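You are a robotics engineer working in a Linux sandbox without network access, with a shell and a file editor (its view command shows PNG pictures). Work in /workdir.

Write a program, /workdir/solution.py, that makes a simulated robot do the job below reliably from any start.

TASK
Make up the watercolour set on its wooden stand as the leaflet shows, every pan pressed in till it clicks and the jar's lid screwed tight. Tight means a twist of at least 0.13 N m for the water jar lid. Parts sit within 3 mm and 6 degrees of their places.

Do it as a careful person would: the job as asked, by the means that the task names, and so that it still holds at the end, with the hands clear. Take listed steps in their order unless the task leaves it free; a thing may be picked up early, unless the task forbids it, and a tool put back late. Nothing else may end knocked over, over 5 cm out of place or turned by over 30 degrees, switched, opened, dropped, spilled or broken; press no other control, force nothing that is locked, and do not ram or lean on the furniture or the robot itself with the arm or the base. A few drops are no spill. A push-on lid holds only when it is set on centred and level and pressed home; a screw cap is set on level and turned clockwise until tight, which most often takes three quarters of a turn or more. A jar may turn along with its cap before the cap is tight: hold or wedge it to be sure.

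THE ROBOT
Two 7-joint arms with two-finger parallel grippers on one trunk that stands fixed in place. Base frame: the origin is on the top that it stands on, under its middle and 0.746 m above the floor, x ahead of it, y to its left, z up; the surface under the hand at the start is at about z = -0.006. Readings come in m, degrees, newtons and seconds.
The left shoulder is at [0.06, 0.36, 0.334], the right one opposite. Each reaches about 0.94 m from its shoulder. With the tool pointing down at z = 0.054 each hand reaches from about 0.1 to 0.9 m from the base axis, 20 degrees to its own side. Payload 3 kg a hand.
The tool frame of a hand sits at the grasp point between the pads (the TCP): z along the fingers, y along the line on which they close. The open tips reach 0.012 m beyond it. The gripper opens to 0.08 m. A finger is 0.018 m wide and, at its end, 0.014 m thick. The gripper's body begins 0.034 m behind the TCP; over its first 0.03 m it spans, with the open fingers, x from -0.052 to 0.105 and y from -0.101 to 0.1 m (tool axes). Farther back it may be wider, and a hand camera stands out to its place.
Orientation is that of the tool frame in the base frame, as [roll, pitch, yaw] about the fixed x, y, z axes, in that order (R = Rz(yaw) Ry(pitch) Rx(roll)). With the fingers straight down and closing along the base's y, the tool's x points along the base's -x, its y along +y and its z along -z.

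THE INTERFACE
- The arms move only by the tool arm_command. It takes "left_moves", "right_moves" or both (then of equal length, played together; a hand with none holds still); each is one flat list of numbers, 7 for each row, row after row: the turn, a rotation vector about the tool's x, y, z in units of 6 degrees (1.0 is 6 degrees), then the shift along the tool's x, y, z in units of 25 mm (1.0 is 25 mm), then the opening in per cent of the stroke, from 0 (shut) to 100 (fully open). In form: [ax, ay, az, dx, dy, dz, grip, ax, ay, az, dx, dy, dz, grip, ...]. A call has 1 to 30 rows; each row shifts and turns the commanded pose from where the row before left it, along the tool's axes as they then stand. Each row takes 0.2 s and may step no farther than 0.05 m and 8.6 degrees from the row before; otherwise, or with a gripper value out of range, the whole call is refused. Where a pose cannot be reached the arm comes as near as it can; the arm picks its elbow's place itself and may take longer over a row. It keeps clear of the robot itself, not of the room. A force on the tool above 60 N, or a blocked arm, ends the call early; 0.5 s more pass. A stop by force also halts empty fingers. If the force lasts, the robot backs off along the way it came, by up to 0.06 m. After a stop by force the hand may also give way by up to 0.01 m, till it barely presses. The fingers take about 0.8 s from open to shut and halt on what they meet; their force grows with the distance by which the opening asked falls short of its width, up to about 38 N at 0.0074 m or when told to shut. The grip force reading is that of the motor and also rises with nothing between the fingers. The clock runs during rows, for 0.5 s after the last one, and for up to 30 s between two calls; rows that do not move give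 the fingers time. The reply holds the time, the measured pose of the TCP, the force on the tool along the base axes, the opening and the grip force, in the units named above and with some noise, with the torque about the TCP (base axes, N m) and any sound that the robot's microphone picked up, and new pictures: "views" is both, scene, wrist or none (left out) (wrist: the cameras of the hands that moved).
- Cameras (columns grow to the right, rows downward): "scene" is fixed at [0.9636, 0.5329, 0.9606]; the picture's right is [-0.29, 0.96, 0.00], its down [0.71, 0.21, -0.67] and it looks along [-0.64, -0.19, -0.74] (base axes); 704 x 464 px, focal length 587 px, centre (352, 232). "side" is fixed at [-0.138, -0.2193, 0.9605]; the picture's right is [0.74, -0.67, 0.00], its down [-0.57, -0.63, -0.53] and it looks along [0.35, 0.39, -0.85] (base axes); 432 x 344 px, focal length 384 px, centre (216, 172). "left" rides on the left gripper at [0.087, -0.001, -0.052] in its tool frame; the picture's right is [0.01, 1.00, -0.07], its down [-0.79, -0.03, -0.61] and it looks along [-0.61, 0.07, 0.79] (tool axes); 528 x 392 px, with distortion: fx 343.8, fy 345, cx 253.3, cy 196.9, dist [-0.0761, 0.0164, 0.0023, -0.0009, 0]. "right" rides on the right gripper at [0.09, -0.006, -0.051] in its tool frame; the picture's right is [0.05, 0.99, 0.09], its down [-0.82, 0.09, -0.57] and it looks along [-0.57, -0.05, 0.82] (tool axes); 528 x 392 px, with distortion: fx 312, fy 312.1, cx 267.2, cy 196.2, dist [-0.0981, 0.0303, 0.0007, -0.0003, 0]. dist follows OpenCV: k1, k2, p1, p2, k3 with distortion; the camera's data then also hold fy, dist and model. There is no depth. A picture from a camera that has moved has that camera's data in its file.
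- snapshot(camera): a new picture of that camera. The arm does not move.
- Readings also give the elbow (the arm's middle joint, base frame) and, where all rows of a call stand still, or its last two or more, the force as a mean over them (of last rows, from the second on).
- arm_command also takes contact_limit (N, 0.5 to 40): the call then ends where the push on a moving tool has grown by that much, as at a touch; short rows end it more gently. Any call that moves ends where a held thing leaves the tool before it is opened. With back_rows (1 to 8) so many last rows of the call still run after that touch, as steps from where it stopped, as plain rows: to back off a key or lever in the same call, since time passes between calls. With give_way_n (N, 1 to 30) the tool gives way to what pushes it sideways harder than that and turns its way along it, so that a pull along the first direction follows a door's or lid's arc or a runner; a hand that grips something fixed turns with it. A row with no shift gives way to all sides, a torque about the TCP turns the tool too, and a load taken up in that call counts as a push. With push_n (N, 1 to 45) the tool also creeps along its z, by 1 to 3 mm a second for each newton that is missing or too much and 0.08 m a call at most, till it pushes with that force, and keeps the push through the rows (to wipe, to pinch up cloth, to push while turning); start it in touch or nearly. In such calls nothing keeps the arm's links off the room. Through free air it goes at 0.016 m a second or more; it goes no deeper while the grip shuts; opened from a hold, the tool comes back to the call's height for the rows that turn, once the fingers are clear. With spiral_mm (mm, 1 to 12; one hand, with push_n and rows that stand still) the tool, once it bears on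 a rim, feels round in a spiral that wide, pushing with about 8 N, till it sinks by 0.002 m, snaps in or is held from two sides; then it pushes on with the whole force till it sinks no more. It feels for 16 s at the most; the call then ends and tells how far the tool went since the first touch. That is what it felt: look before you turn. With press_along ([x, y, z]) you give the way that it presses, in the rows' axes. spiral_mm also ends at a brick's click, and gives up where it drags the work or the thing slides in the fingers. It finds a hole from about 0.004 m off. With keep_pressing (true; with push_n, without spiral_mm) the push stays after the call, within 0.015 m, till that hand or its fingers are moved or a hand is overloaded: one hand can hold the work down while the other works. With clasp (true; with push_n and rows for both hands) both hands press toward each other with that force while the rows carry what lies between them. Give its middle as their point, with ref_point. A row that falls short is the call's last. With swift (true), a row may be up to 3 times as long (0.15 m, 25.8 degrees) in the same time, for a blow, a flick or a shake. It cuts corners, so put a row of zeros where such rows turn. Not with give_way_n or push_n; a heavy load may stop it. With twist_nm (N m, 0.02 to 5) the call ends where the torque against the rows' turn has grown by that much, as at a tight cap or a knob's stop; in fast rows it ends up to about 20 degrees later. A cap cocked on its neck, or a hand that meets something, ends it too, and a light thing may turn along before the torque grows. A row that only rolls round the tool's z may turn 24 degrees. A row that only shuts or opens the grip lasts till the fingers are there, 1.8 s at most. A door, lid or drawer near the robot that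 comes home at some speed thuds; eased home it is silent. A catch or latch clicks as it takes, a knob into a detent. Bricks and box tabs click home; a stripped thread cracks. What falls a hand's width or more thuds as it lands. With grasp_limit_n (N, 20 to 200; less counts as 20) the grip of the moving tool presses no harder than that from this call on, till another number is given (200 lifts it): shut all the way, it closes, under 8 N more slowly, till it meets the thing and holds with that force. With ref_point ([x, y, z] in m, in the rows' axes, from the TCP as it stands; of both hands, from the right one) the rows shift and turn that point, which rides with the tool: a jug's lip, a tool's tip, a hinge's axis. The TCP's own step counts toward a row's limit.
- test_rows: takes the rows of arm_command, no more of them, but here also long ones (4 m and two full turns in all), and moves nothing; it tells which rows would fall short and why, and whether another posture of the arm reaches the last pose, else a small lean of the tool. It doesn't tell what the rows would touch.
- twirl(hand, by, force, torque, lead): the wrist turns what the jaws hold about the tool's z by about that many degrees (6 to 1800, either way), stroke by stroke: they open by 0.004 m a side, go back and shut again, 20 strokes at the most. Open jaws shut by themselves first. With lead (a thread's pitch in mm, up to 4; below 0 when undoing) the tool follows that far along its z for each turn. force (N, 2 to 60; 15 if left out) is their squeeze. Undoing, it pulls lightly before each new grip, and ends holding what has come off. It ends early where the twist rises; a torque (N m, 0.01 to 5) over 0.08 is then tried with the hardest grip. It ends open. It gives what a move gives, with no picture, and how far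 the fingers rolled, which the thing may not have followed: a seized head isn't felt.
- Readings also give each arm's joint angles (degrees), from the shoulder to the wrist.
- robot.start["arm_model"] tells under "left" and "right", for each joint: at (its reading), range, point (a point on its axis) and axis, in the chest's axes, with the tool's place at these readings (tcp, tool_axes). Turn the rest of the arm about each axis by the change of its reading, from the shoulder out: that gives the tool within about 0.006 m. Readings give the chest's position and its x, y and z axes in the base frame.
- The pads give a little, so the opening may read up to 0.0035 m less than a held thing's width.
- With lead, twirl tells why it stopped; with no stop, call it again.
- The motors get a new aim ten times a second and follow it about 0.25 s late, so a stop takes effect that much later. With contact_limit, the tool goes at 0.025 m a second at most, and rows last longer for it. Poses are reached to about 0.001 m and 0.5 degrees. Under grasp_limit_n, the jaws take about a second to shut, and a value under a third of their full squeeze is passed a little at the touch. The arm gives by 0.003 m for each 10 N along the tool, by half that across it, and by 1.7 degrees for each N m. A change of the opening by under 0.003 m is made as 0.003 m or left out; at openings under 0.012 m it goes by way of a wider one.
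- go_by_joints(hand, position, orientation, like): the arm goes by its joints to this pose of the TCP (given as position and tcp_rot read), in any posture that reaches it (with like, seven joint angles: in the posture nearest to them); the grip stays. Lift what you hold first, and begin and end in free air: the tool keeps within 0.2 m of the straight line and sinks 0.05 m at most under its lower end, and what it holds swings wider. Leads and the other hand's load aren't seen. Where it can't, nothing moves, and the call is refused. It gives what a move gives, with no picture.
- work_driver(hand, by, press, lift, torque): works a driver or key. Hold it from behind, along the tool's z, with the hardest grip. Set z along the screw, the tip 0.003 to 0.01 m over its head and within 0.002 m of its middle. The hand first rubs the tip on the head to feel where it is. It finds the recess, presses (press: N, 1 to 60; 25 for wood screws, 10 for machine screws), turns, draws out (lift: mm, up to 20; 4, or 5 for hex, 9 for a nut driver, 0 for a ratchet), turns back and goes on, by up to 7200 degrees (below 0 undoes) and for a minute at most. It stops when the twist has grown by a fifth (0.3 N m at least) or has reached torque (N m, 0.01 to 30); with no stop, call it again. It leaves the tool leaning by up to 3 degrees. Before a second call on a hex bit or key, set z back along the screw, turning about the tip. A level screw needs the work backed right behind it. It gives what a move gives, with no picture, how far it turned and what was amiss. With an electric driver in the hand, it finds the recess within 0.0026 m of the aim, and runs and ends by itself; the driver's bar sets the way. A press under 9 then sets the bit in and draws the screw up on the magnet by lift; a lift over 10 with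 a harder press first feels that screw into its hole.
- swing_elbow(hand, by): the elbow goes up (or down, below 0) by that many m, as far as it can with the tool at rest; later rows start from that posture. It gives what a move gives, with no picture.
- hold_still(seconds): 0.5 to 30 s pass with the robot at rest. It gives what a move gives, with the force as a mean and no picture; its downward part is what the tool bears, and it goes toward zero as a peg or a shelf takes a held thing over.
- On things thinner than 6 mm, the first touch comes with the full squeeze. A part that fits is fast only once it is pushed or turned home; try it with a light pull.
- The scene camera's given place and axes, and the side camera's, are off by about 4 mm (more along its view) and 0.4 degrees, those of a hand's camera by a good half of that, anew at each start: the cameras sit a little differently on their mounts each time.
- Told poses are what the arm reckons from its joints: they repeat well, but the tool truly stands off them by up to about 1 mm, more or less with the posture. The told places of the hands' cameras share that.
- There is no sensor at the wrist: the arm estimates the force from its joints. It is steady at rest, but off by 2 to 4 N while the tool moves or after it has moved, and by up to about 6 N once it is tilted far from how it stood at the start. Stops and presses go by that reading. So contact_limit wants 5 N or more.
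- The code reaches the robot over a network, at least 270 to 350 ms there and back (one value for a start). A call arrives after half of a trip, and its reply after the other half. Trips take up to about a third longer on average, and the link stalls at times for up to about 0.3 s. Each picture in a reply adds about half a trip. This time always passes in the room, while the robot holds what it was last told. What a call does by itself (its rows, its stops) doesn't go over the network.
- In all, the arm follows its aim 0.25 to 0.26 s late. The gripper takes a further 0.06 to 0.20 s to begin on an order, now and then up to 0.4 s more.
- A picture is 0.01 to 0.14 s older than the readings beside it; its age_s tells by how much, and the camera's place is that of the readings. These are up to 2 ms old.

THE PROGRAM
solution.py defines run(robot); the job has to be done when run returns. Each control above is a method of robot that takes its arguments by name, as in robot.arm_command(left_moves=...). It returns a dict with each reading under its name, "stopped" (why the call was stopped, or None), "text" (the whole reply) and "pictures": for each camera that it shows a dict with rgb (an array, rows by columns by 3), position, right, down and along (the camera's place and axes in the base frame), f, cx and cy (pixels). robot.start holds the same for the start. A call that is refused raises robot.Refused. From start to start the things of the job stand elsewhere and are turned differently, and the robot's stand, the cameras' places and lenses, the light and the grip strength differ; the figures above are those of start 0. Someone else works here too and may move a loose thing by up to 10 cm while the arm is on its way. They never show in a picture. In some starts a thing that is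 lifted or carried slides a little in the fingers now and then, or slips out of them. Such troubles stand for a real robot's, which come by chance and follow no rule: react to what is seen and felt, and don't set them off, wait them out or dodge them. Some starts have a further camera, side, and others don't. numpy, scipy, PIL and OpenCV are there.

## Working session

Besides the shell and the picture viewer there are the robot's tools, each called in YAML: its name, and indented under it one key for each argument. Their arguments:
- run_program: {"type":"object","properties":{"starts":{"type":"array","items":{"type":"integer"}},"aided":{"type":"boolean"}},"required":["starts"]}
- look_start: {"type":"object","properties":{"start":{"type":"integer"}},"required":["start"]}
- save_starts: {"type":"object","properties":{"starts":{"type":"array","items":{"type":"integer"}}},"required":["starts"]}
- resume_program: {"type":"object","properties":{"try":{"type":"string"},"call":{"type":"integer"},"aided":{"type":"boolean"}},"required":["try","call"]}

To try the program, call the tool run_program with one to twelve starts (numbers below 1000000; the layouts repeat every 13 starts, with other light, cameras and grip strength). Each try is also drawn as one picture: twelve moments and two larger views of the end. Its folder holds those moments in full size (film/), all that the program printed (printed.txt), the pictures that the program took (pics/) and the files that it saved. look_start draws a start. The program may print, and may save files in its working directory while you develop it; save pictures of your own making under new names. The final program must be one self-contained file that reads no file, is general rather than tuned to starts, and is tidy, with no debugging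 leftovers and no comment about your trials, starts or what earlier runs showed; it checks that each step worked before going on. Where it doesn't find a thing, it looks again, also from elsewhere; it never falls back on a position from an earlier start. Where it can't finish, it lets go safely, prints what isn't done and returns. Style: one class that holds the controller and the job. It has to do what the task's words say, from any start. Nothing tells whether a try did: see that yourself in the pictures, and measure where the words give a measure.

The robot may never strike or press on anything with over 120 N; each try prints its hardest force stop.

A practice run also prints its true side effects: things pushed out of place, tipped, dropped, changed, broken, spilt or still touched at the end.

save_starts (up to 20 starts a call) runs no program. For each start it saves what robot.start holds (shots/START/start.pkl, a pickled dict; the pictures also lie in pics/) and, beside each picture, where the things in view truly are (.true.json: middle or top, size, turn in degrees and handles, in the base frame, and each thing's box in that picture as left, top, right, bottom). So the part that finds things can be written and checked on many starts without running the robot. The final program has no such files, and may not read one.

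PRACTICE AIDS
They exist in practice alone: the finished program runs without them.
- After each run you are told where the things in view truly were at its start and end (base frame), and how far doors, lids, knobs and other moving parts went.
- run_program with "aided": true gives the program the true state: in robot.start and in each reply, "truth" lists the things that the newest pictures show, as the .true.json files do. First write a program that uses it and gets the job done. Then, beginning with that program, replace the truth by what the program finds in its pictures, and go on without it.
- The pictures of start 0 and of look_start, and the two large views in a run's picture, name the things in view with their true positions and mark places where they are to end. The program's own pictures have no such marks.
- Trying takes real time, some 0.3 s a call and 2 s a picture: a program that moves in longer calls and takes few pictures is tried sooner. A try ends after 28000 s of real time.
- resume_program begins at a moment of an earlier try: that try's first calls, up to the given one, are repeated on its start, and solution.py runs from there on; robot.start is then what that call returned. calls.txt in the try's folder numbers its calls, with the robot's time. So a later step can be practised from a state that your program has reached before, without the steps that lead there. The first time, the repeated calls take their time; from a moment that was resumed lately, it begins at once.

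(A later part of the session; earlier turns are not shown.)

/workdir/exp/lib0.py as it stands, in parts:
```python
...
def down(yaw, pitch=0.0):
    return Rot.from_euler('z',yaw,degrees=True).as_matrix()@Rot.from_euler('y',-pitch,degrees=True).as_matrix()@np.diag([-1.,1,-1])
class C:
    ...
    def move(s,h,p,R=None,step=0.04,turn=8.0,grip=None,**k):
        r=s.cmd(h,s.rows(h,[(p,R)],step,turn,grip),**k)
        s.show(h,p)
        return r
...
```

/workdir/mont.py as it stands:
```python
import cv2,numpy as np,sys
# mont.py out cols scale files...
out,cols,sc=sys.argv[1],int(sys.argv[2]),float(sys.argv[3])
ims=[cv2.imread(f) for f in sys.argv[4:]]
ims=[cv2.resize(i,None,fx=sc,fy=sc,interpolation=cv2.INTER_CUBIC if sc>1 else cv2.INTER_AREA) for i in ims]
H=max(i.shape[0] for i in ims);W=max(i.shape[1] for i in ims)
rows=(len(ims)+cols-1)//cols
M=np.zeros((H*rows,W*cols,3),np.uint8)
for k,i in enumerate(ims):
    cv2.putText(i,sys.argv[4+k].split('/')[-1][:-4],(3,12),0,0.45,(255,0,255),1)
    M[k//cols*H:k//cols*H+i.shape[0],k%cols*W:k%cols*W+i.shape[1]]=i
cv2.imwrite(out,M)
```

View /workdir/v/a.png

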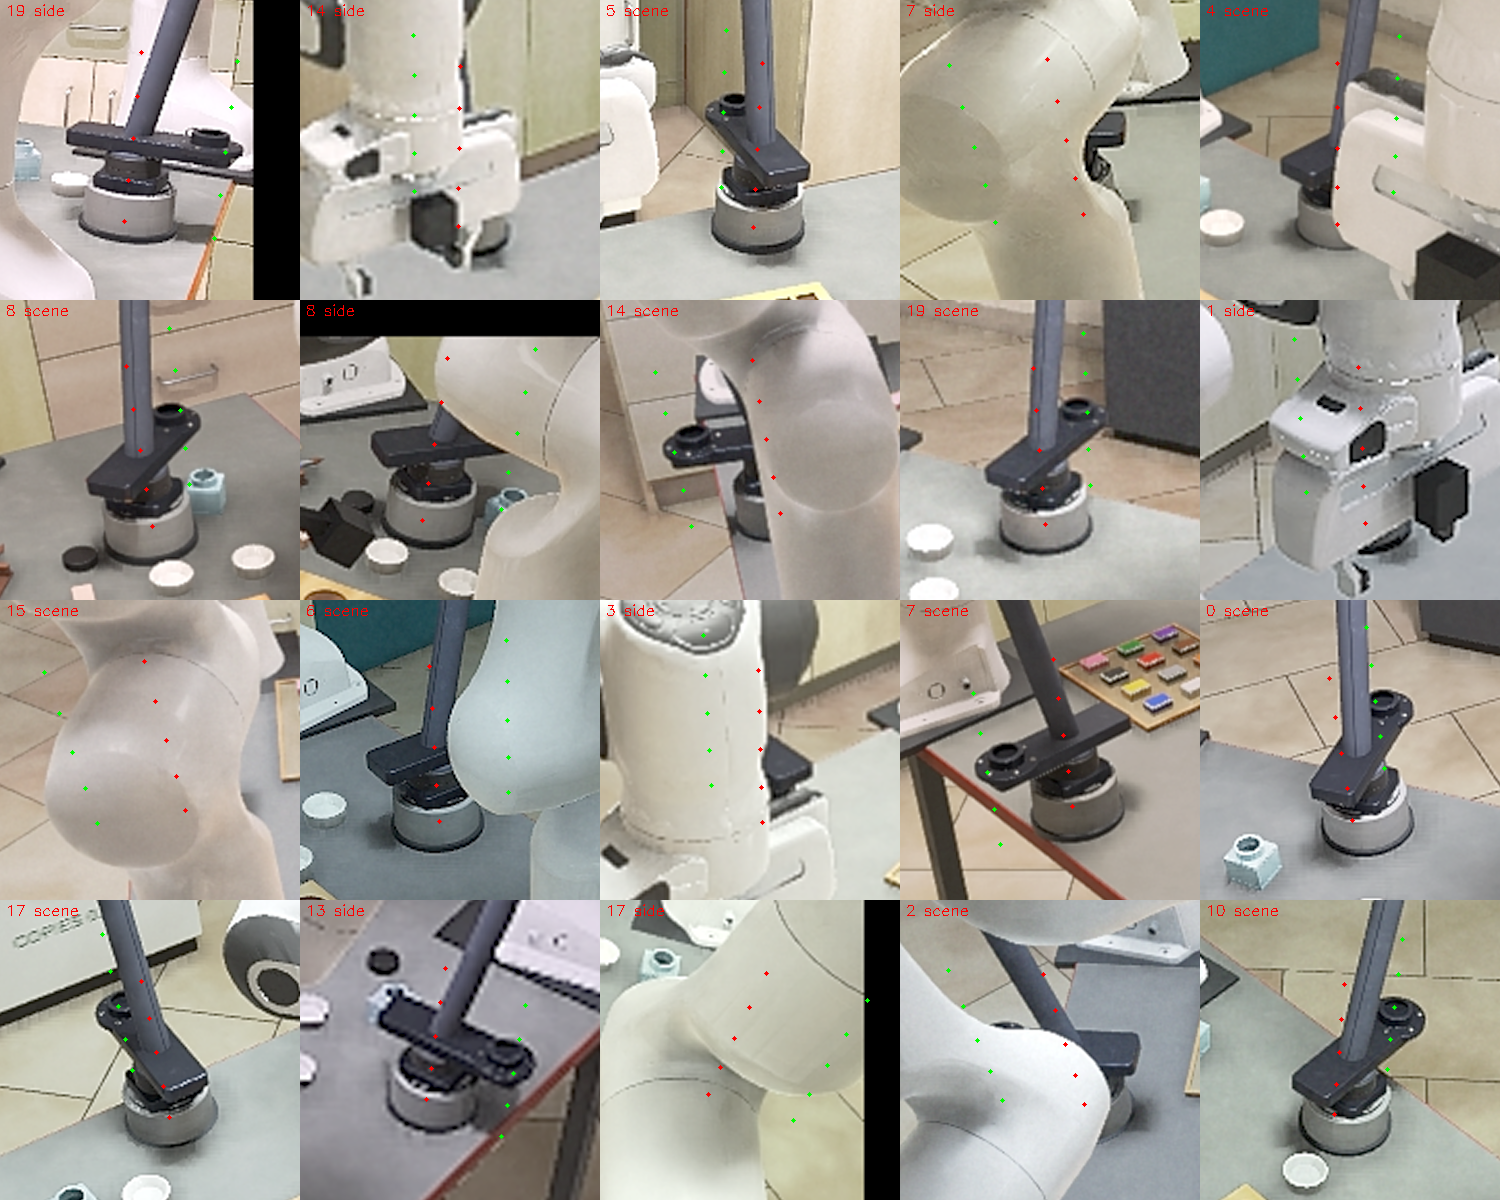

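```bash
cd /workdir; cat exp/lib0.py > solution.py; cat >> solution.py <<'E'
def aim(c,h,X,dist,yaw,pitch):
    R=down(yaw,pitch)
    cam=np.array([0.089,0,-0.052]); al=np.array([-0.5,0,0.866])
    p=np.array(X)-R@(cam+al*dist)
    c.move(h,p,R)
    c.last=c.r.arm_command(**{h+'_moves':[0,0,0,0,0,0,c.grip[h]]},views='wrist')
    c.shots.append(c.last)
def run(robot):
    t0=time.time()
    c=C(robot); c.shots=[]
    c.move('right',[0.45,-0.6,0.4],down(0))
    S=[0.342,-0.155,0.01]
    c.move('left',[0.42,0.05,0.35],down(0))
    aim(c,'left',S,0.30,0,-25)
    aim(c,'left',S,0.30,-90,-25)
    aim(c,'left',[0.33,-0.11,0.01],0.2,-90,0)
    aim(c,'left',[0.33,-0.25,0.01],0.2,-90,0)
    aim(c,'left',[0.40,-0.10,0.02],0.2,-90,20)
    aim(c,'left',[0.33,-0.11,0.01],0.2,0,0)
    aim(c,'left',[0.33,-0.11,0.01],0.18,0,-25)
    aim(c,'left',[0.33,-0.22,0.01],0.18,0,-25)
    aim(c,'left',[0.33,-0.11,0.01],0.2,-179,0)
    c.move('left',[0.3,0.15,0.2],down(-90))
    aim(c,'left',[0.27,0.156,0.01],0.16,-30,0)
    c.move('left',[0.4,0.3,0.4],down(0))
    aim(c,'right',[0.47,-0.48,0.01],0.22,0,-25)
    aim(c,'right',[0.47,-0.48,0.01],0.18,0,5)
    aim(c,'right',[0.30,-0.53,0.01],0.2,-30,-25)
    aim(c,'right',[0.30,-0.53,0.01],0.2,-30,10)
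    aim(c,'right',[0.30,-0.42,0.01],0.2,140,0)
    pickle.dump(c.shots,open('shots.pkl','wb'))
    print(time.time()-t0)
E
```

```text
(no output)
```

run_program:
  starts: [1]

```text
start 1: the program ran to its end; ended at 66 s after 34 calls; force stops 0; side effects: none; picture: runs/004_start1/film.png
truly, at the start (base frame, m): wooden paint stand middle [0.342, -0.155, 0.009], turned -87.0 degrees; mixing dish middle [0.204, -0.336, 0.002], turned 5.0 degrees; mixing dish middle [0.225, -0.42, 0.002], turned -12.0 degrees; square water jar middle [0.269, -0.572, 0.016], turned -54.0 degrees; block eraser middle [0.327, -0.389, 0.001], turned -22.0 degrees; red round brush middle [0.511, -0.479, 0.013], turned -88.0 degrees; blue wash brush middle [0.428, -0.482, 0.013], turned -88.0 degrees; yellow sketching pencil middle [0.469, -0.478, 0.013], turned -88.0 degrees; white paint pan middle [0.293, 0.11, 0.008], turned -63.0 degrees; yellow paint pan middle [0.215, 0.128, 0.008], turned -63.0 degrees; orange paint pan middle [0.326, 0.184, 0.008], turned -63.0 degrees; red paint pan middle [0.247, 0.201, 0.008], turned -63.0 degrees; pink paint pan middle [0.169, 0.219, 0.008], turned -63.0 degrees; green paint pan middle [0.225, 0.247, 0.008], turned -63.0 degrees; blue paint pan middle [0.238, 0.082, 0.008], turned -63.0 degrees; grey paint pan middle [0.27, 0.156, 0.008], turned -63.0 degrees
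truly, at the end (base frame, m): wooden paint stand middle [0.342, -0.155, 0.009], turned -87.0 degrees; mixing dish middle [0.204, -0.336, 0.002], turned 5.0 degrees; mixing dish middle [0.225, -0.42, 0.002], turned -12.0 degrees; square water jar middle [0.269, -0.572, 0.016], turned -54.0 degrees; block eraser middle [0.327, -0.389, 0.001], turned -22.0 degrees; red round brush middle [0.511, -0.479, 0.013], turned -88.0 degrees; blue wash brush middle [0.428, -0.482, 0.013], turned -88.0 degrees; yellow sketching pencil middle [0.469, -0.478, 0.013], turned -88.0 degrees; white paint pan middle [0.293, 0.11, 0.008], turned -63.0 degrees; yellow paint pan middle [0.215, 0.128, 0.008], turned -63.0 degrees; orange paint pan middle [0.326, 0.184, 0.008], turned -63.0 degrees; red paint pan middle [0.247, 0.201, 0.008], turned -63.0 degrees; pink paint pan middle [0.169, 0.219, 0.008], turned -63.0 degrees; green paint pan middle [0.225, 0.247, 0.008], turned -63.0 degrees; blue paint pan middle [0.238, 0.082, 0.008], turned -63.0 degrees; grey paint pan middle [0.27, 0.156, 0.008], turned -63.0 degrees
0.01, 0.13, -0.01] w 0.08 0.1 [29.4, 18.3, 29.3, 130.7, -15.9, 34.4, -19.5]
16.6 left [0.3303, -0.2399, 0.1314] [-179.9, -0.4, 89.8] [ 0.3 -0.9  0.2] F [1.5, 0.1, 0.4] T [-0.21, 0.2, 0.01] w 0.08 0.1 [42.2, 36.6, 26.5, 101.3, -21.2, 47.6, -11.4]
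19.9 left [0.3986, -0.0474, 0.1291] [179.5, 20.5, 89.9] [-1.4  0.8 -1. ] F [1.3, 0.1, 0.0] T [-0.11, 0.12, -0.06] w 0.08 0.0 [-1.1, 21.2, 46.9, 141.6, -3.7, 9.2, -44.6]
24.4 left [0.3188, -0.1103, 0.1314] [-179.9, -0.4, -179.8] [-0.2 -0.3  0.2] F [2.4, 3.2, 1.8] T [-0.46, 0.32, 0.08] w 0.08 0.0 [49.6, 16.8, 11.2, 130.0, -5.2, 33.7, 64.9]
27.4 left [0.3728, -0.1101, 0.1047] [-179.8, -24.9, -179.9] [-0.2 -0.1  0.1] F [0.2, 1.7, -0.6] T [-0.11, 0.02, 0.12] w 0.08 0.0 [35.6, 30.9, 16.7, 111.5, 13.3, 55.2, 42.2]
30.1 left [0.3731, -0.2203, 0.1029] [179.6, -25.1, -179.7] [ 0.1 -0.3 -1.7] F [0.4, 1.1, -1.4] T [-0.19, 0.15, 0.21] w 0.08 0.0 [43.3, 45.0, 16.6, 87.4, 10.1, 63.5, 51.3]
36.9 left [0.3416, -0.11, 0.1322] [179.8, -0.2, 0.5] [ 0.6 -0.2  1. ] F [1.1, 0.4, 0.1] T [-0.19, 0.18, -0.04] w 0.08 0.1 [13.5, 25.3, 44.9, 126.7, -29.2, 38.2, -100.3]
41.4 left [0.2994, 0.1498, 0.2004] [179.9, 0.2, 90.1] [-0.6 -0.2  0.4] F [1.6, -0.3, 0.9] T [-0.06, 0.16, 0.0] w 0.08 0.0 [8.5, -34.1, 39.1, 167.5, 30.7, 44.3, -70.4]
43.9 left [0.2778, 0.1515, 0.0961] [179.7, -0.5, 150.3] [ 0.   0.  -0.5] F [1.4, 1.1, 0.6] T [-0.08, 0.15, 0.09] w 0.08 0.0 [-10.9, -12.3, 66.5, 171.1, 38.3, 18.2, -11.5]
47.8 left [0.4006, 0.3017, 0.3997] [-179.5, -0.1, 179.8] [ 0.6  1.7 -0.3] F [0.5, -0.2, 0.5] T [-0.07, 0.06, -0.03] w 0.08 0.1 [-25.0, -44.4, 27.1, 143.9, 19.5, 78.1, -9.3]
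50.3 right [0.5096, -0.4797, 0.1443] [-179.8, -25.2, -179.9] [ 0.1  0.3 -0.1] F [-0.9, 1.1, 1.8] T [-0.35, -0.06, 0.26] w 0.08 0.1 [-2.0, 16.1, -11.1, 125.4, -3.1, 63.4, -11.5]
53.4 right [0.4604, -0.4803, 0.1137] [179.9, 5.2, 179.8] [ 0.4 -0.3  0.3] F [-0.7, 0.8, -0.6] T [-0.07, -0.14, -0.07] w 0.08 0.1 [-5.4, 3.7, -10.4, 156.1, 8.2, 15.4, -23.4]
56.7 right [0.335, -0.5511, 0.1252] [179.9, -25.1, 150.1] [-0.7 -0.5  0.7] F [-0.6, 1.7, 1.3] T [-0.44, -0.03, 0.1] w 0.08 0.1 [-13.7, 1.0, -20.3, 150.7, -1.6, 53.5, -2.9]
62.5 right [0.283, -0.5205, 0.1267] [-179.9, 4.3, 149.8] [10.6 -6.4 -0.7] F [0.1, -1.4, -0.2] T [0.08, -0.06, 0.02] w 0.08 0.0 [88.7, 66.4, -95.5, 173.8, 85.7, 64.6, -55.9]
65.1 right [0.288, -0.5105, 0.1272] [-179.5, 3.6, 169.4] [-20.4 -83.4  -4. ] F [-0.8, 0.7, 0.4] T [-0.22, -0.24, 0.03] w 0.08 0.1 [89.4, 79.3, -92.2, 173.5, 90.0, 78.1, -74.0]
41.135692834854126
```

```bash
cd /workdir; R=$(ls -d runs/* | tail -1); ls $R; cut -c1-230 $R/printed.txt; python3 mont.py v/a.png 3 1 $(ls $R/pics/*.png | grep -v /000_)
```

```text
calls.txt
film
film.png
pics
printed.txt
shots.pkl
solution.py
2.2 right [0.4499, -0.6004, 0.3997] [179.9, 0.0, -180.0] [-0.1 -0.4 -0.3] F [-0.9, -0.2, 1.6] T [-0.03, 0.05, -0.04] w 0.08 0.2 [-9.3, -19.2, -20.0, 127.8, -6.8, 70.5, -26.0]
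3.9 left [0.4194, 0.0504, 0.3494] [180.0, 0.2, -180.0] [-0.6  0.4 -0.6] F [1.3, 0.0, 1.6] T [0.02, 0.19, 0.06] w 0.08 0.1 [29.7, -13.6, 10.5, 130.9, 2.6, 62.4, 38.7]
6.1 left [0.3751, -0.1555, 0.2249] [179.9, -25.6, 179.9] [ 0.6 -0.5  0.8] F [1.9, 1.6, -0.8] T [-0.15, 0.25, 0.07] w 0.08 0.0 [37.0, 25.9, 18.1, 99.5, 13.3, 71.6, 48.3]
10.7 left [0.3415, -0.1873, 0.224] [179.7, -25.0, 90.0] [-0.5  0.2 -0.1] F [2.5, -0.2, 1.3] T [-0.19, 0.38, 0.15] w 0.08 0.1 [45.7, 34.6, 26.1, 86.2, -22.8, 87.2, -13.1]
13.7 left [0.33, -0.0981, 0.1316] [-180.0, -0.1, 89.8] [0.  0.9 0.4] F [1.0, 0.5, 1.1] T [0.01, 0.13, -0.01] w 0.08 0.1 [29.4, 18.3, 29.3, 130.7, -15.9, 34.4, -19.5]
16.6 left [0.3303, -0.2399, 0.1314] [-179.9, -0.4, 89.8] [ 0.3 -0.9  0.2] F [1.5, 0.1, 0.4] T [-0.21, 0.2, 0.01] w 0.08 0.1 [42.2, 36.6, 26.5, 101.3, -21.2, 47.6, -11.4]
19.9 left [0.3986, -0.0474, 0.1291] [179.5, 20.5, 89.9] [-1.4  0.8 -1. ] F [1.3, 0.1, 0.0] T [-0.11, 0.12, -0.06] w 0.08 0.0 [-1.1, 21.2, 46.9, 141.6, -3.7, 9.2, -44.6]
24.4 left [0.3188, -0.1103, 0.1314] [-179.9, -0.4, -179.8] [-0.2 -0.3  0.2] F [2.4, 3.2, 1.8] T [-0.46, 0.32, 0.08] w 0.08 0.0 [49.6, 16.8, 11.2, 130.0, -5.2, 33.7, 64.9]
27.4 left [0.3728, -0.1101, 0.1047] [-179.8, -24.9, -179.9] [-0.2 -0.1  0.1] F [0.2, 1.7, -0.6] T [-0.11, 0.02, 0.12] w 0.08 0.0 [35.6, 30.9, 16.7, 111.5, 13.3, 55.2, 42.2]
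30.1 left [0.3731, -0.2203, 0.1029] [179.6, -25.1, -179.7] [ 0.1 -0.3 -1.7] F [0.4, 1.1, -1.4] T [-0.19, 0.15, 0.21] w 0.08 0.0 [43.3, 45.0, 16.6, 87.4, 10.1, 63.5, 51.3]
36.9 left [0.3416, -0.11, 0.1322] [179.8, -0.2, 0.5] [ 0.6 -0.2  1. ] F [1.1, 0.4, 0.1] T [-0.19, 0.18, -0.04] w 0.08 0.1 [13.5, 25.3, 44.9, 126.7, -29.2, 38.2, -100.3]
41.4 left [0.2994, 0.1498, 0.2004] [179.9, 0.2, 90.1] [-0.6 -0.2  0.4] F [1.6, -0.3, 0.9] T [-0.06, 0.16, 0.0] w 0.08 0.0 [8.5, -34.1, 39.1, 167.5, 30.7, 44.3, -70.4]
43.9 left [0.2778, 0.1515, 0.0961] [179.7, -0.5, 150.3] [ 0.   0.  -0.5] F [1.4, 1.1, 0.6] T [-0.08, 0.15, 0.09] w 0.08 0.0 [-10.9, -12.3, 66.5, 171.1, 38.3, 18.2, -11.5]
47.8 left [0.4006, 0.3017, 0.3997] [-179.5, -0.1, 179.8] [ 0.6  1.7 -0.3] F [0.5, -0.2, 0.5] T [-0.07, 0.06, -0.03] w 0.08 0.1 [-25.0, -44.4, 27.1, 143.9, 19.5, 78.1, -9.3]
50.3 right [0.5096, -0.4797, 0.1443] [-179.8, -25.2, -179.9] [ 0.1  0.3 -0.1] F [-0.9, 1.1, 1.8] T [-0.35, -0.06, 0.26] w 0.08 0.1 [-2.0, 16.1, -11.1, 125.4, -3.1, 63.4, -11.5]
53.4 right [0.4604, -0.4803, 0.1137] [179.9, 5.2, 179.8] [ 0.4 -0.3  0.3] F [-0.7, 0.8, -0.6] T [-0.07, -0.14, -0.07] w 0.08 0.1 [-5.4, 3.7, -10.4, 156.1, 8.2, 15.4, -23.4]
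56.7 right [0.335, -0.5511, 0.1252] [179.9, -25.1, 150.1] [-0.7 -0.5  0.7] F [-0.6, 1.7, 1.3] T [-0.44, -0.03, 0.1] w 0.08 0.1 [-13.7, 1.0, -20.3, 150.7, -1.6, 53.5, -2.9]
62.5 right [0.283, -0.5205, 0.1267] [-179.9, 4.3, 149.8] [10.6 -6.4 -0.7] F [0.1, -1.4, -0.2] T [0.08, -0.06, 0.02] w 0.08 0.0 [88.7, 66.4, -95.5, 173.8, 85.7, 64.6, -55.9]
65.1 right [0.288, -0.5105, 0.1272] [-179.5, 3.6, 169.4] [-20.4 -83.4  -4. ] F [-0.8, 0.7, 0.4] T [-0.22, -0.24, 0.03] w 0.08 0.1 [89.4, 79.3, -92.2, 173.5, 90.0, 78.1, -74.0]
41.135692834854126
```

View /workdir/v/a.png

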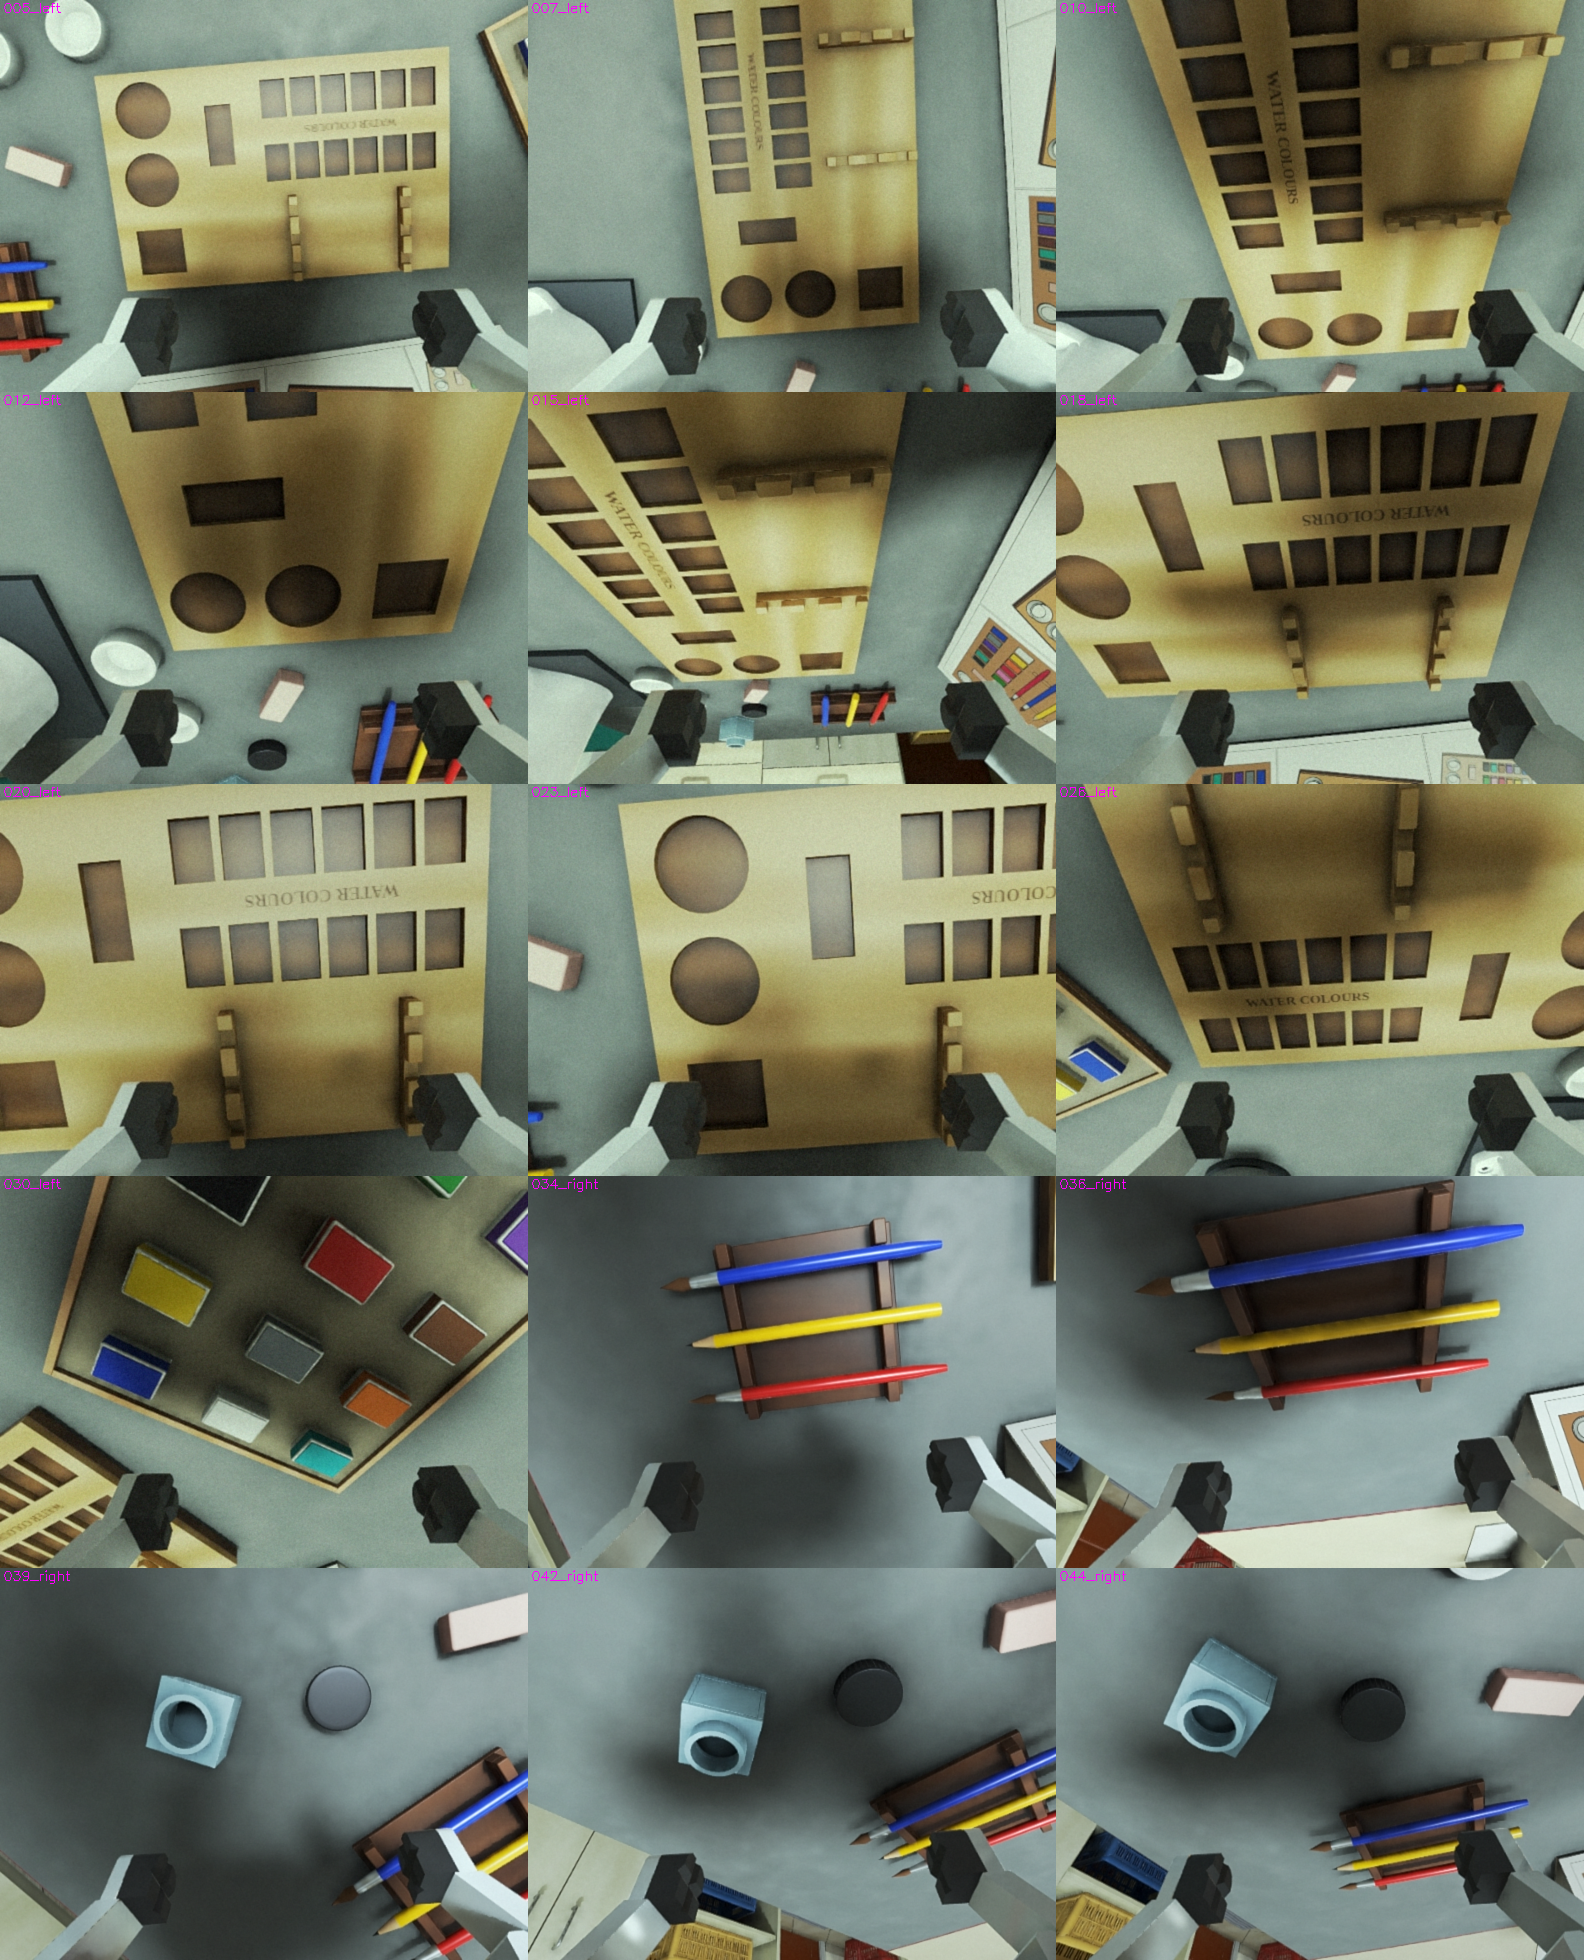

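```bash
cd /workdir; cat > vis0.py <<'E'
import numpy as np,cv2,pickle
from scipy.spatial.transform import Rotation as Rot
def proj(p,X,corr=None):
    M=np.array([p['right'],p['down'],p['along']]); d=(X-p['position'])@M.T
    if corr is not None: d=(d-corr[:3])@Rot.from_rotvec(corr[3:6]).as_matrix()
    x=d[...,0]/d[...,2];y=d[...,1]/d[...,2]
    if 'dist' in p:
        k1,k2,p1,p2,k3=p['dist']; r=x*x+y*y; g=1+r*(k1+r*(k2+r*k3))
        x,y=x*g+2*p1*x*y+p2*(r+2*x*x),y*g+p1*(r+2*y*y)+2*p2*x*y
    return np.stack([p['cx']+p['f']*x,p['cy']+p.get('fy',p['f'])*y],-1)
def Rz(a): return Rot.from_euler('z',a,degrees=True).as_matrix()
def rect(p,o,R,us,vs,corr=None):
    U,V=np.meshgrid(us,vs); X=np.array(o)+U[...,None]*R[:,0]+V[...,None]*R[:,1]
    uv=proj(p,X,corr).astype(np.float32)
    return cv2.remap(np.ascontiguousarray(p['rgb'][...,::-1]),uv[...,0],uv[...,1],2)
def grid(im,us,vs,step=10):
    for u in range(-500,500,step):
        if min(us)<=u<=max(us):
            k=int(np.argmin(abs(us-u))); cv2.line(im,(k,0),(k,8),(0,0,255)); 
            if u%(2*step)==0: cv2.putText(im,str(u),(k-12,22),0,.4,(0,0,255))
            for v in range(-500,500,step):
                if min(vs)<=v<=max(vs): cv2.circle(im,(k,int(np.argmin(abs(vs-v)))),1,(255,0,0),-1)
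    for v in range(-500,500,step):
        if min(vs)<=v<=max(vs): cv2.putText(im,str(v),(2,int(np.argmin(abs(vs-v)))+4),0,.4,(0,0,255))
    return im
E
python3 -c "
from vis0 import *
S=pickle.load(open('runs/004_start1/shots.pkl','rb'))
s=0.322/310
us=np.arange(-170,170,.25);vs=np.arange(115,-115,-.25)
p=S[0]['pictures']['left']
cv2.imwrite('v/a.png',grid(rect(p,[0.342,-0.155,0.006],Rz(-87),us*s,vs*s),us,vs))
"
```

```text
(no output)
```

View /workdir/v/a.png

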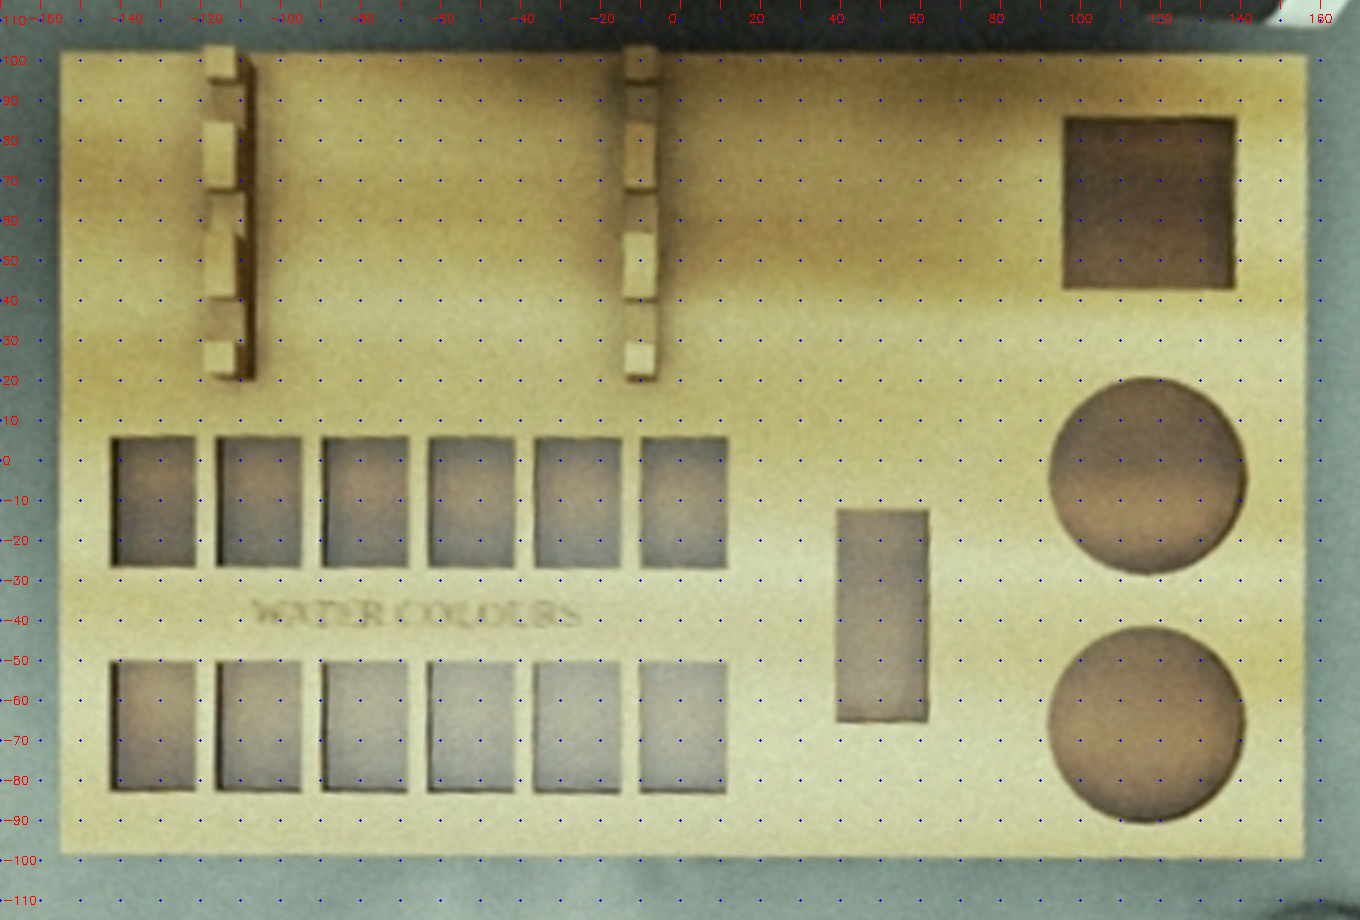

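```bash
cd /workdir; cat >> vis0.py <<'E'
from scipy.optimize import least_squares
from scipy.ndimage import gaussian_filter1d
def poly(pts,z,n,closed=True,trim=0.12):
    P=[];T=[]
    pts=[np.array([*q,z] if len(q)==2 else q,float) for q in pts]
    for k,(a,b) in enumerate(zip(pts,pts[1:]+(pts[:1] if closed else []))):
        m=n[k%len(n)]
        t=np.linspace(trim,1-trim,m)[:,None]; P.append(a+t*(b-a)); T.append(np.tile((b-a)/np.linalg.norm(b-a),(m,1)))
    return np.hstack([np.vstack(P),np.vstack(T)])
def rec(cx,cy,w,h,z,n=(3,4),trim=0.15): return poly([(cx-w/2,cy-h/2),(cx+w/2,cy-h/2),(cx+w/2,cy+h/2),(cx-w/2,cy+h/2)],z,n,trim=trim)
def circ(cx,cy,r,z,n=24):
    a=np.arange(n)*2*np.pi/n
    return np.stack([cx+r*np.cos(a),cy+r*np.sin(a),z+0*a,-np.sin(a),np.cos(a),0*a],1)
def edges(p,X,T,corr,rng):
    if 'fl' not in p: p['fl']=p['rgb'].astype(np.float32)
    uv=proj(p,X,corr); t=proj(p,X+T*1e-4,corr)-uv; t/=np.linalg.norm(t,axis=1,keepdims=True); n=np.stack([t[:,1],-t[:,0]],1)
    s=np.arange(-rng-2,rng+2.01,.25)
    prof=0
    for a in(-2,-1,0,1,2):
        q=(uv[:,None]+s[None,:,None]*n[:,None]+a*t[:,None]).astype(np.float32)
        prof=prof+cv2.remap(p['fl'],q[...,0],q[...,1],1,borderMode=1)/5
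    g=np.linalg.norm(gaussian_filter1d(prof,3,axis=1,order=1)*4,axis=2)
    k=np.argmax(g*np.exp(-.5*(s/rng)**2)*(abs(s)<=rng)*(g>=np.roll(g,1,1))*(g>=np.roll(g,-1,1)),1).clip(1,len(s)-2); i=np.arange(len(k))
    a,b,c=g[i,k-1],g[i,k],g[i,k+1]; off=s[k]+.25*.5*((a-c)/np.minimum(a-2*b+c,-1e-6)).clip(-1,1)
    H,W=p['rgb'].shape[:2]
    ok=(b>5)&(uv[:,0]>4)&(uv[:,0]<W-5)&(uv[:,1]>4)&(uv[:,1]<H-5)&~((uv[:,1]>250)&((uv[:,0]<190)|(uv[:,0]>390)))&((X-p['position'])@p['along']>0.03)
    return uv+off[:,None]*n,n,ok
E
cat > fit1.py <<'E'
from vis0 import *
S=pickle.load(open('runs/004_start1/shots.pkl','rb'))
pics=[s['pictures']['left'] for s in S[:9]]
names='x y z yaw s bw px0 pitch pw ph r1 r2 ex ey ew eh dx dy1 dy2 dr jx jy jw c0 c1 c2 c3 c4 c5'.split()
x=np.array([342,-155,6,-87,1.039,200,-131.5,26.5,21.6,32.5,-12,-68,50,-40,23,53,116,-5,-67,24.7,117,63,43,0,0,0,0,0,0.]+[0]*54)
def model(x):
    d=dict(zip(names,x)); globals().update({k+'_':v for k,v in d.items()})
    M=[rec(0,0,310,bw_,0,(30,20),.03)]+[rec(px0_+i*pitch_,r,pw_,ph_,0) for i in range(6) for r in(r1_,r2_)]+[rec(ex_,ey_,ew_,eh_,0,(4,8)),circ(dx_,dy1_,dr_,0),circ(dx_,dy2_,dr_,0),rec(jx_,jy_,jw_,jw_,0,(6,))]
    M=np.vstack(M); R=Rz(yaw_)
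    return (M[:,:3]*s_@R.T+x[:3])/1000,M[:,3:]@R.T
def corr(x,i): return (x[23:29]+x[29+6*i:35+6*i])*[.001,.001,.001,.01745,.01745,.01745]
for it,rng in enumerate([8,5,3,2,2,2]):
    X,T=model(x); E=[edges(p,X,T,corr(x,i),rng) for i,p in enumerate(pics)]
    for p,e in zip(pics,E):
        out=np.cross(T[:100],[0,0,1]); e[2][:100]&=((p['position']-X[:100])*out).sum(1)<0
    sg=[.01,.002] if it<4 else [.4,.05]
    def res(x):
        X,_=model(x)
        return np.concatenate([((proj(p,X,corr(x,i))-q)*n).sum(1)[ok]/.3 for i,(p,(q,n,ok)) in enumerate(zip(pics,E))]+[x[23:29]/[2,2,2,.2,.2,.2],x[29:]/np.tile(np.repeat(sg,3),9)])
    r=least_squares(res,x,loss='soft_l1'); x=r.x
    print(rng,len(r.fun),np.median(abs(r.fun))*.3)
    if it in(3,5): print({k:round(float(v),3) for k,v in zip(names,x)})
print(np.round(x[29:].reshape(9,6),2))
pickle.dump((x,[corr(x,i) for i in range(9)]),open('fit1.pkl','wb'))
E
time python3 fit1.py
```

```text
8 2409 0.14528931864572714
5 2393 0.11761426275893706
3 2391 0.11612313989150892
2 2393 0.11551321706678094
{'x': 342.212, 'y': -155.352, 'z': 10.349, 'yaw': -87.03, 's': 1.038, 'bw': 199.87, 'px0': -131.851, 'pitch': 26.48, 'pw': 21.79, 'ph': 32.749, 'r1': -12.013, 'r2': -67.976, 'ex': 50.012, 'ey': -40.011, 'ew': 23.168, 'eh': 53.114, 'dx': 115.951, 'dy1': -5.002, 'dy2': -66.944, 'dr': 24.606, 'jx': 115.96, 'jy': 62.936, 'jw': 43.095, 'c0': -0.847, 'c1': 0.113, 'c2': -3.086, 'c3': 0.169, 'c4': 0.152, 'c5': -0.115}
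2 2393 0.0945482588474207
2 2391 0.09349919010570891
{'x': 342.295, 'y': -155.151, 'z': 10.529, 'yaw': -87.05, 's': 1.038, 'bw': 199.905, 'px0': -131.846, 'pitch': 26.481, 'pw': 21.793, 'ph': 32.76, 'r1': -12.016, 'r2': -67.993, 'ex': 50.029, 'ey': -40.016, 'ew': 23.161, 'eh': 53.134, 'dx': 115.958, 'dy1': -5.022, 'dy2': -66.967, 'dr': 24.61, 'jx': 115.978, 'jy': 62.938, 'jw': 43.071, 'c0': -0.671, 'c1': 0.178, 'c2': -3.274, 'c3': 0.177, 'c4': 0.135, 'c5': -0.097}
[[ 0.02  0.15  0.17 -0.01  0.02  0.01]
 [-0.06 -0.01  0.05  0.03 -0.02 -0.  ]
 [ 0.01 -0.06 -0.28  0.02  0.01 -0.02]
 [ 0.02  0.16 -0.03  0.   -0.02  0.  ]
 [-0.04  0.05  0.02  0.02  0.02 -0.02]
 [-0.12 -0.26  0.07 -0.03  0.02  0.01]
 [ 0.04  0.07  0.09 -0.01 -0.    0.01]
 [ 0.06 -0.08 -0.12  0.01  0.02  0.02]
 [ 0.04 -0.03 -0.07 -0.02 -0.09 -0.03]]
real	0m15.042s
user	0m25.742s
sys	0m0.200s
```

```bash
cd /workdir; cat > m1.py <<'E'
from vis0 import *
S=pickle.load(open('runs/004_start1/shots.pkl','rb'))
x,C=pickle.load(open('fit1.pkl','rb'))
s=x[4]/1000;R=Rz(x[3]);o=x[:3]/1000
def vert(i,u,v0,v1,z0,z1):
    us=np.arange(v0,v1,.125);vs=np.arange(z1,z0,-.125)
    im=rect(S[i]['pictures']['left'],o+R[:,0]*u*s,np.stack([R[:,1],R[:,2]],1),us*s,vs*s,C[i]).astype(float)
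    im=((im-im.min())/(im.max()-im.min()))**.6*255
    return grid(im.astype(np.uint8),us,vs,5)
ims=[vert(4,-114,-35,105,-15,25),vert(4,-14,-35,105,-15,25),vert(4,-132+26.5+10.9,-100,40,-20,10),vert(3,61.6,-100,40,-20,10),vert(3,137.5,-35,105,-20,10),vert(3,140.6,-100,40,-20,10)]
cv2.imwrite('v/a.png',np.vstack(ims))
E
python3 m1.py
```

```text
(no output)
```

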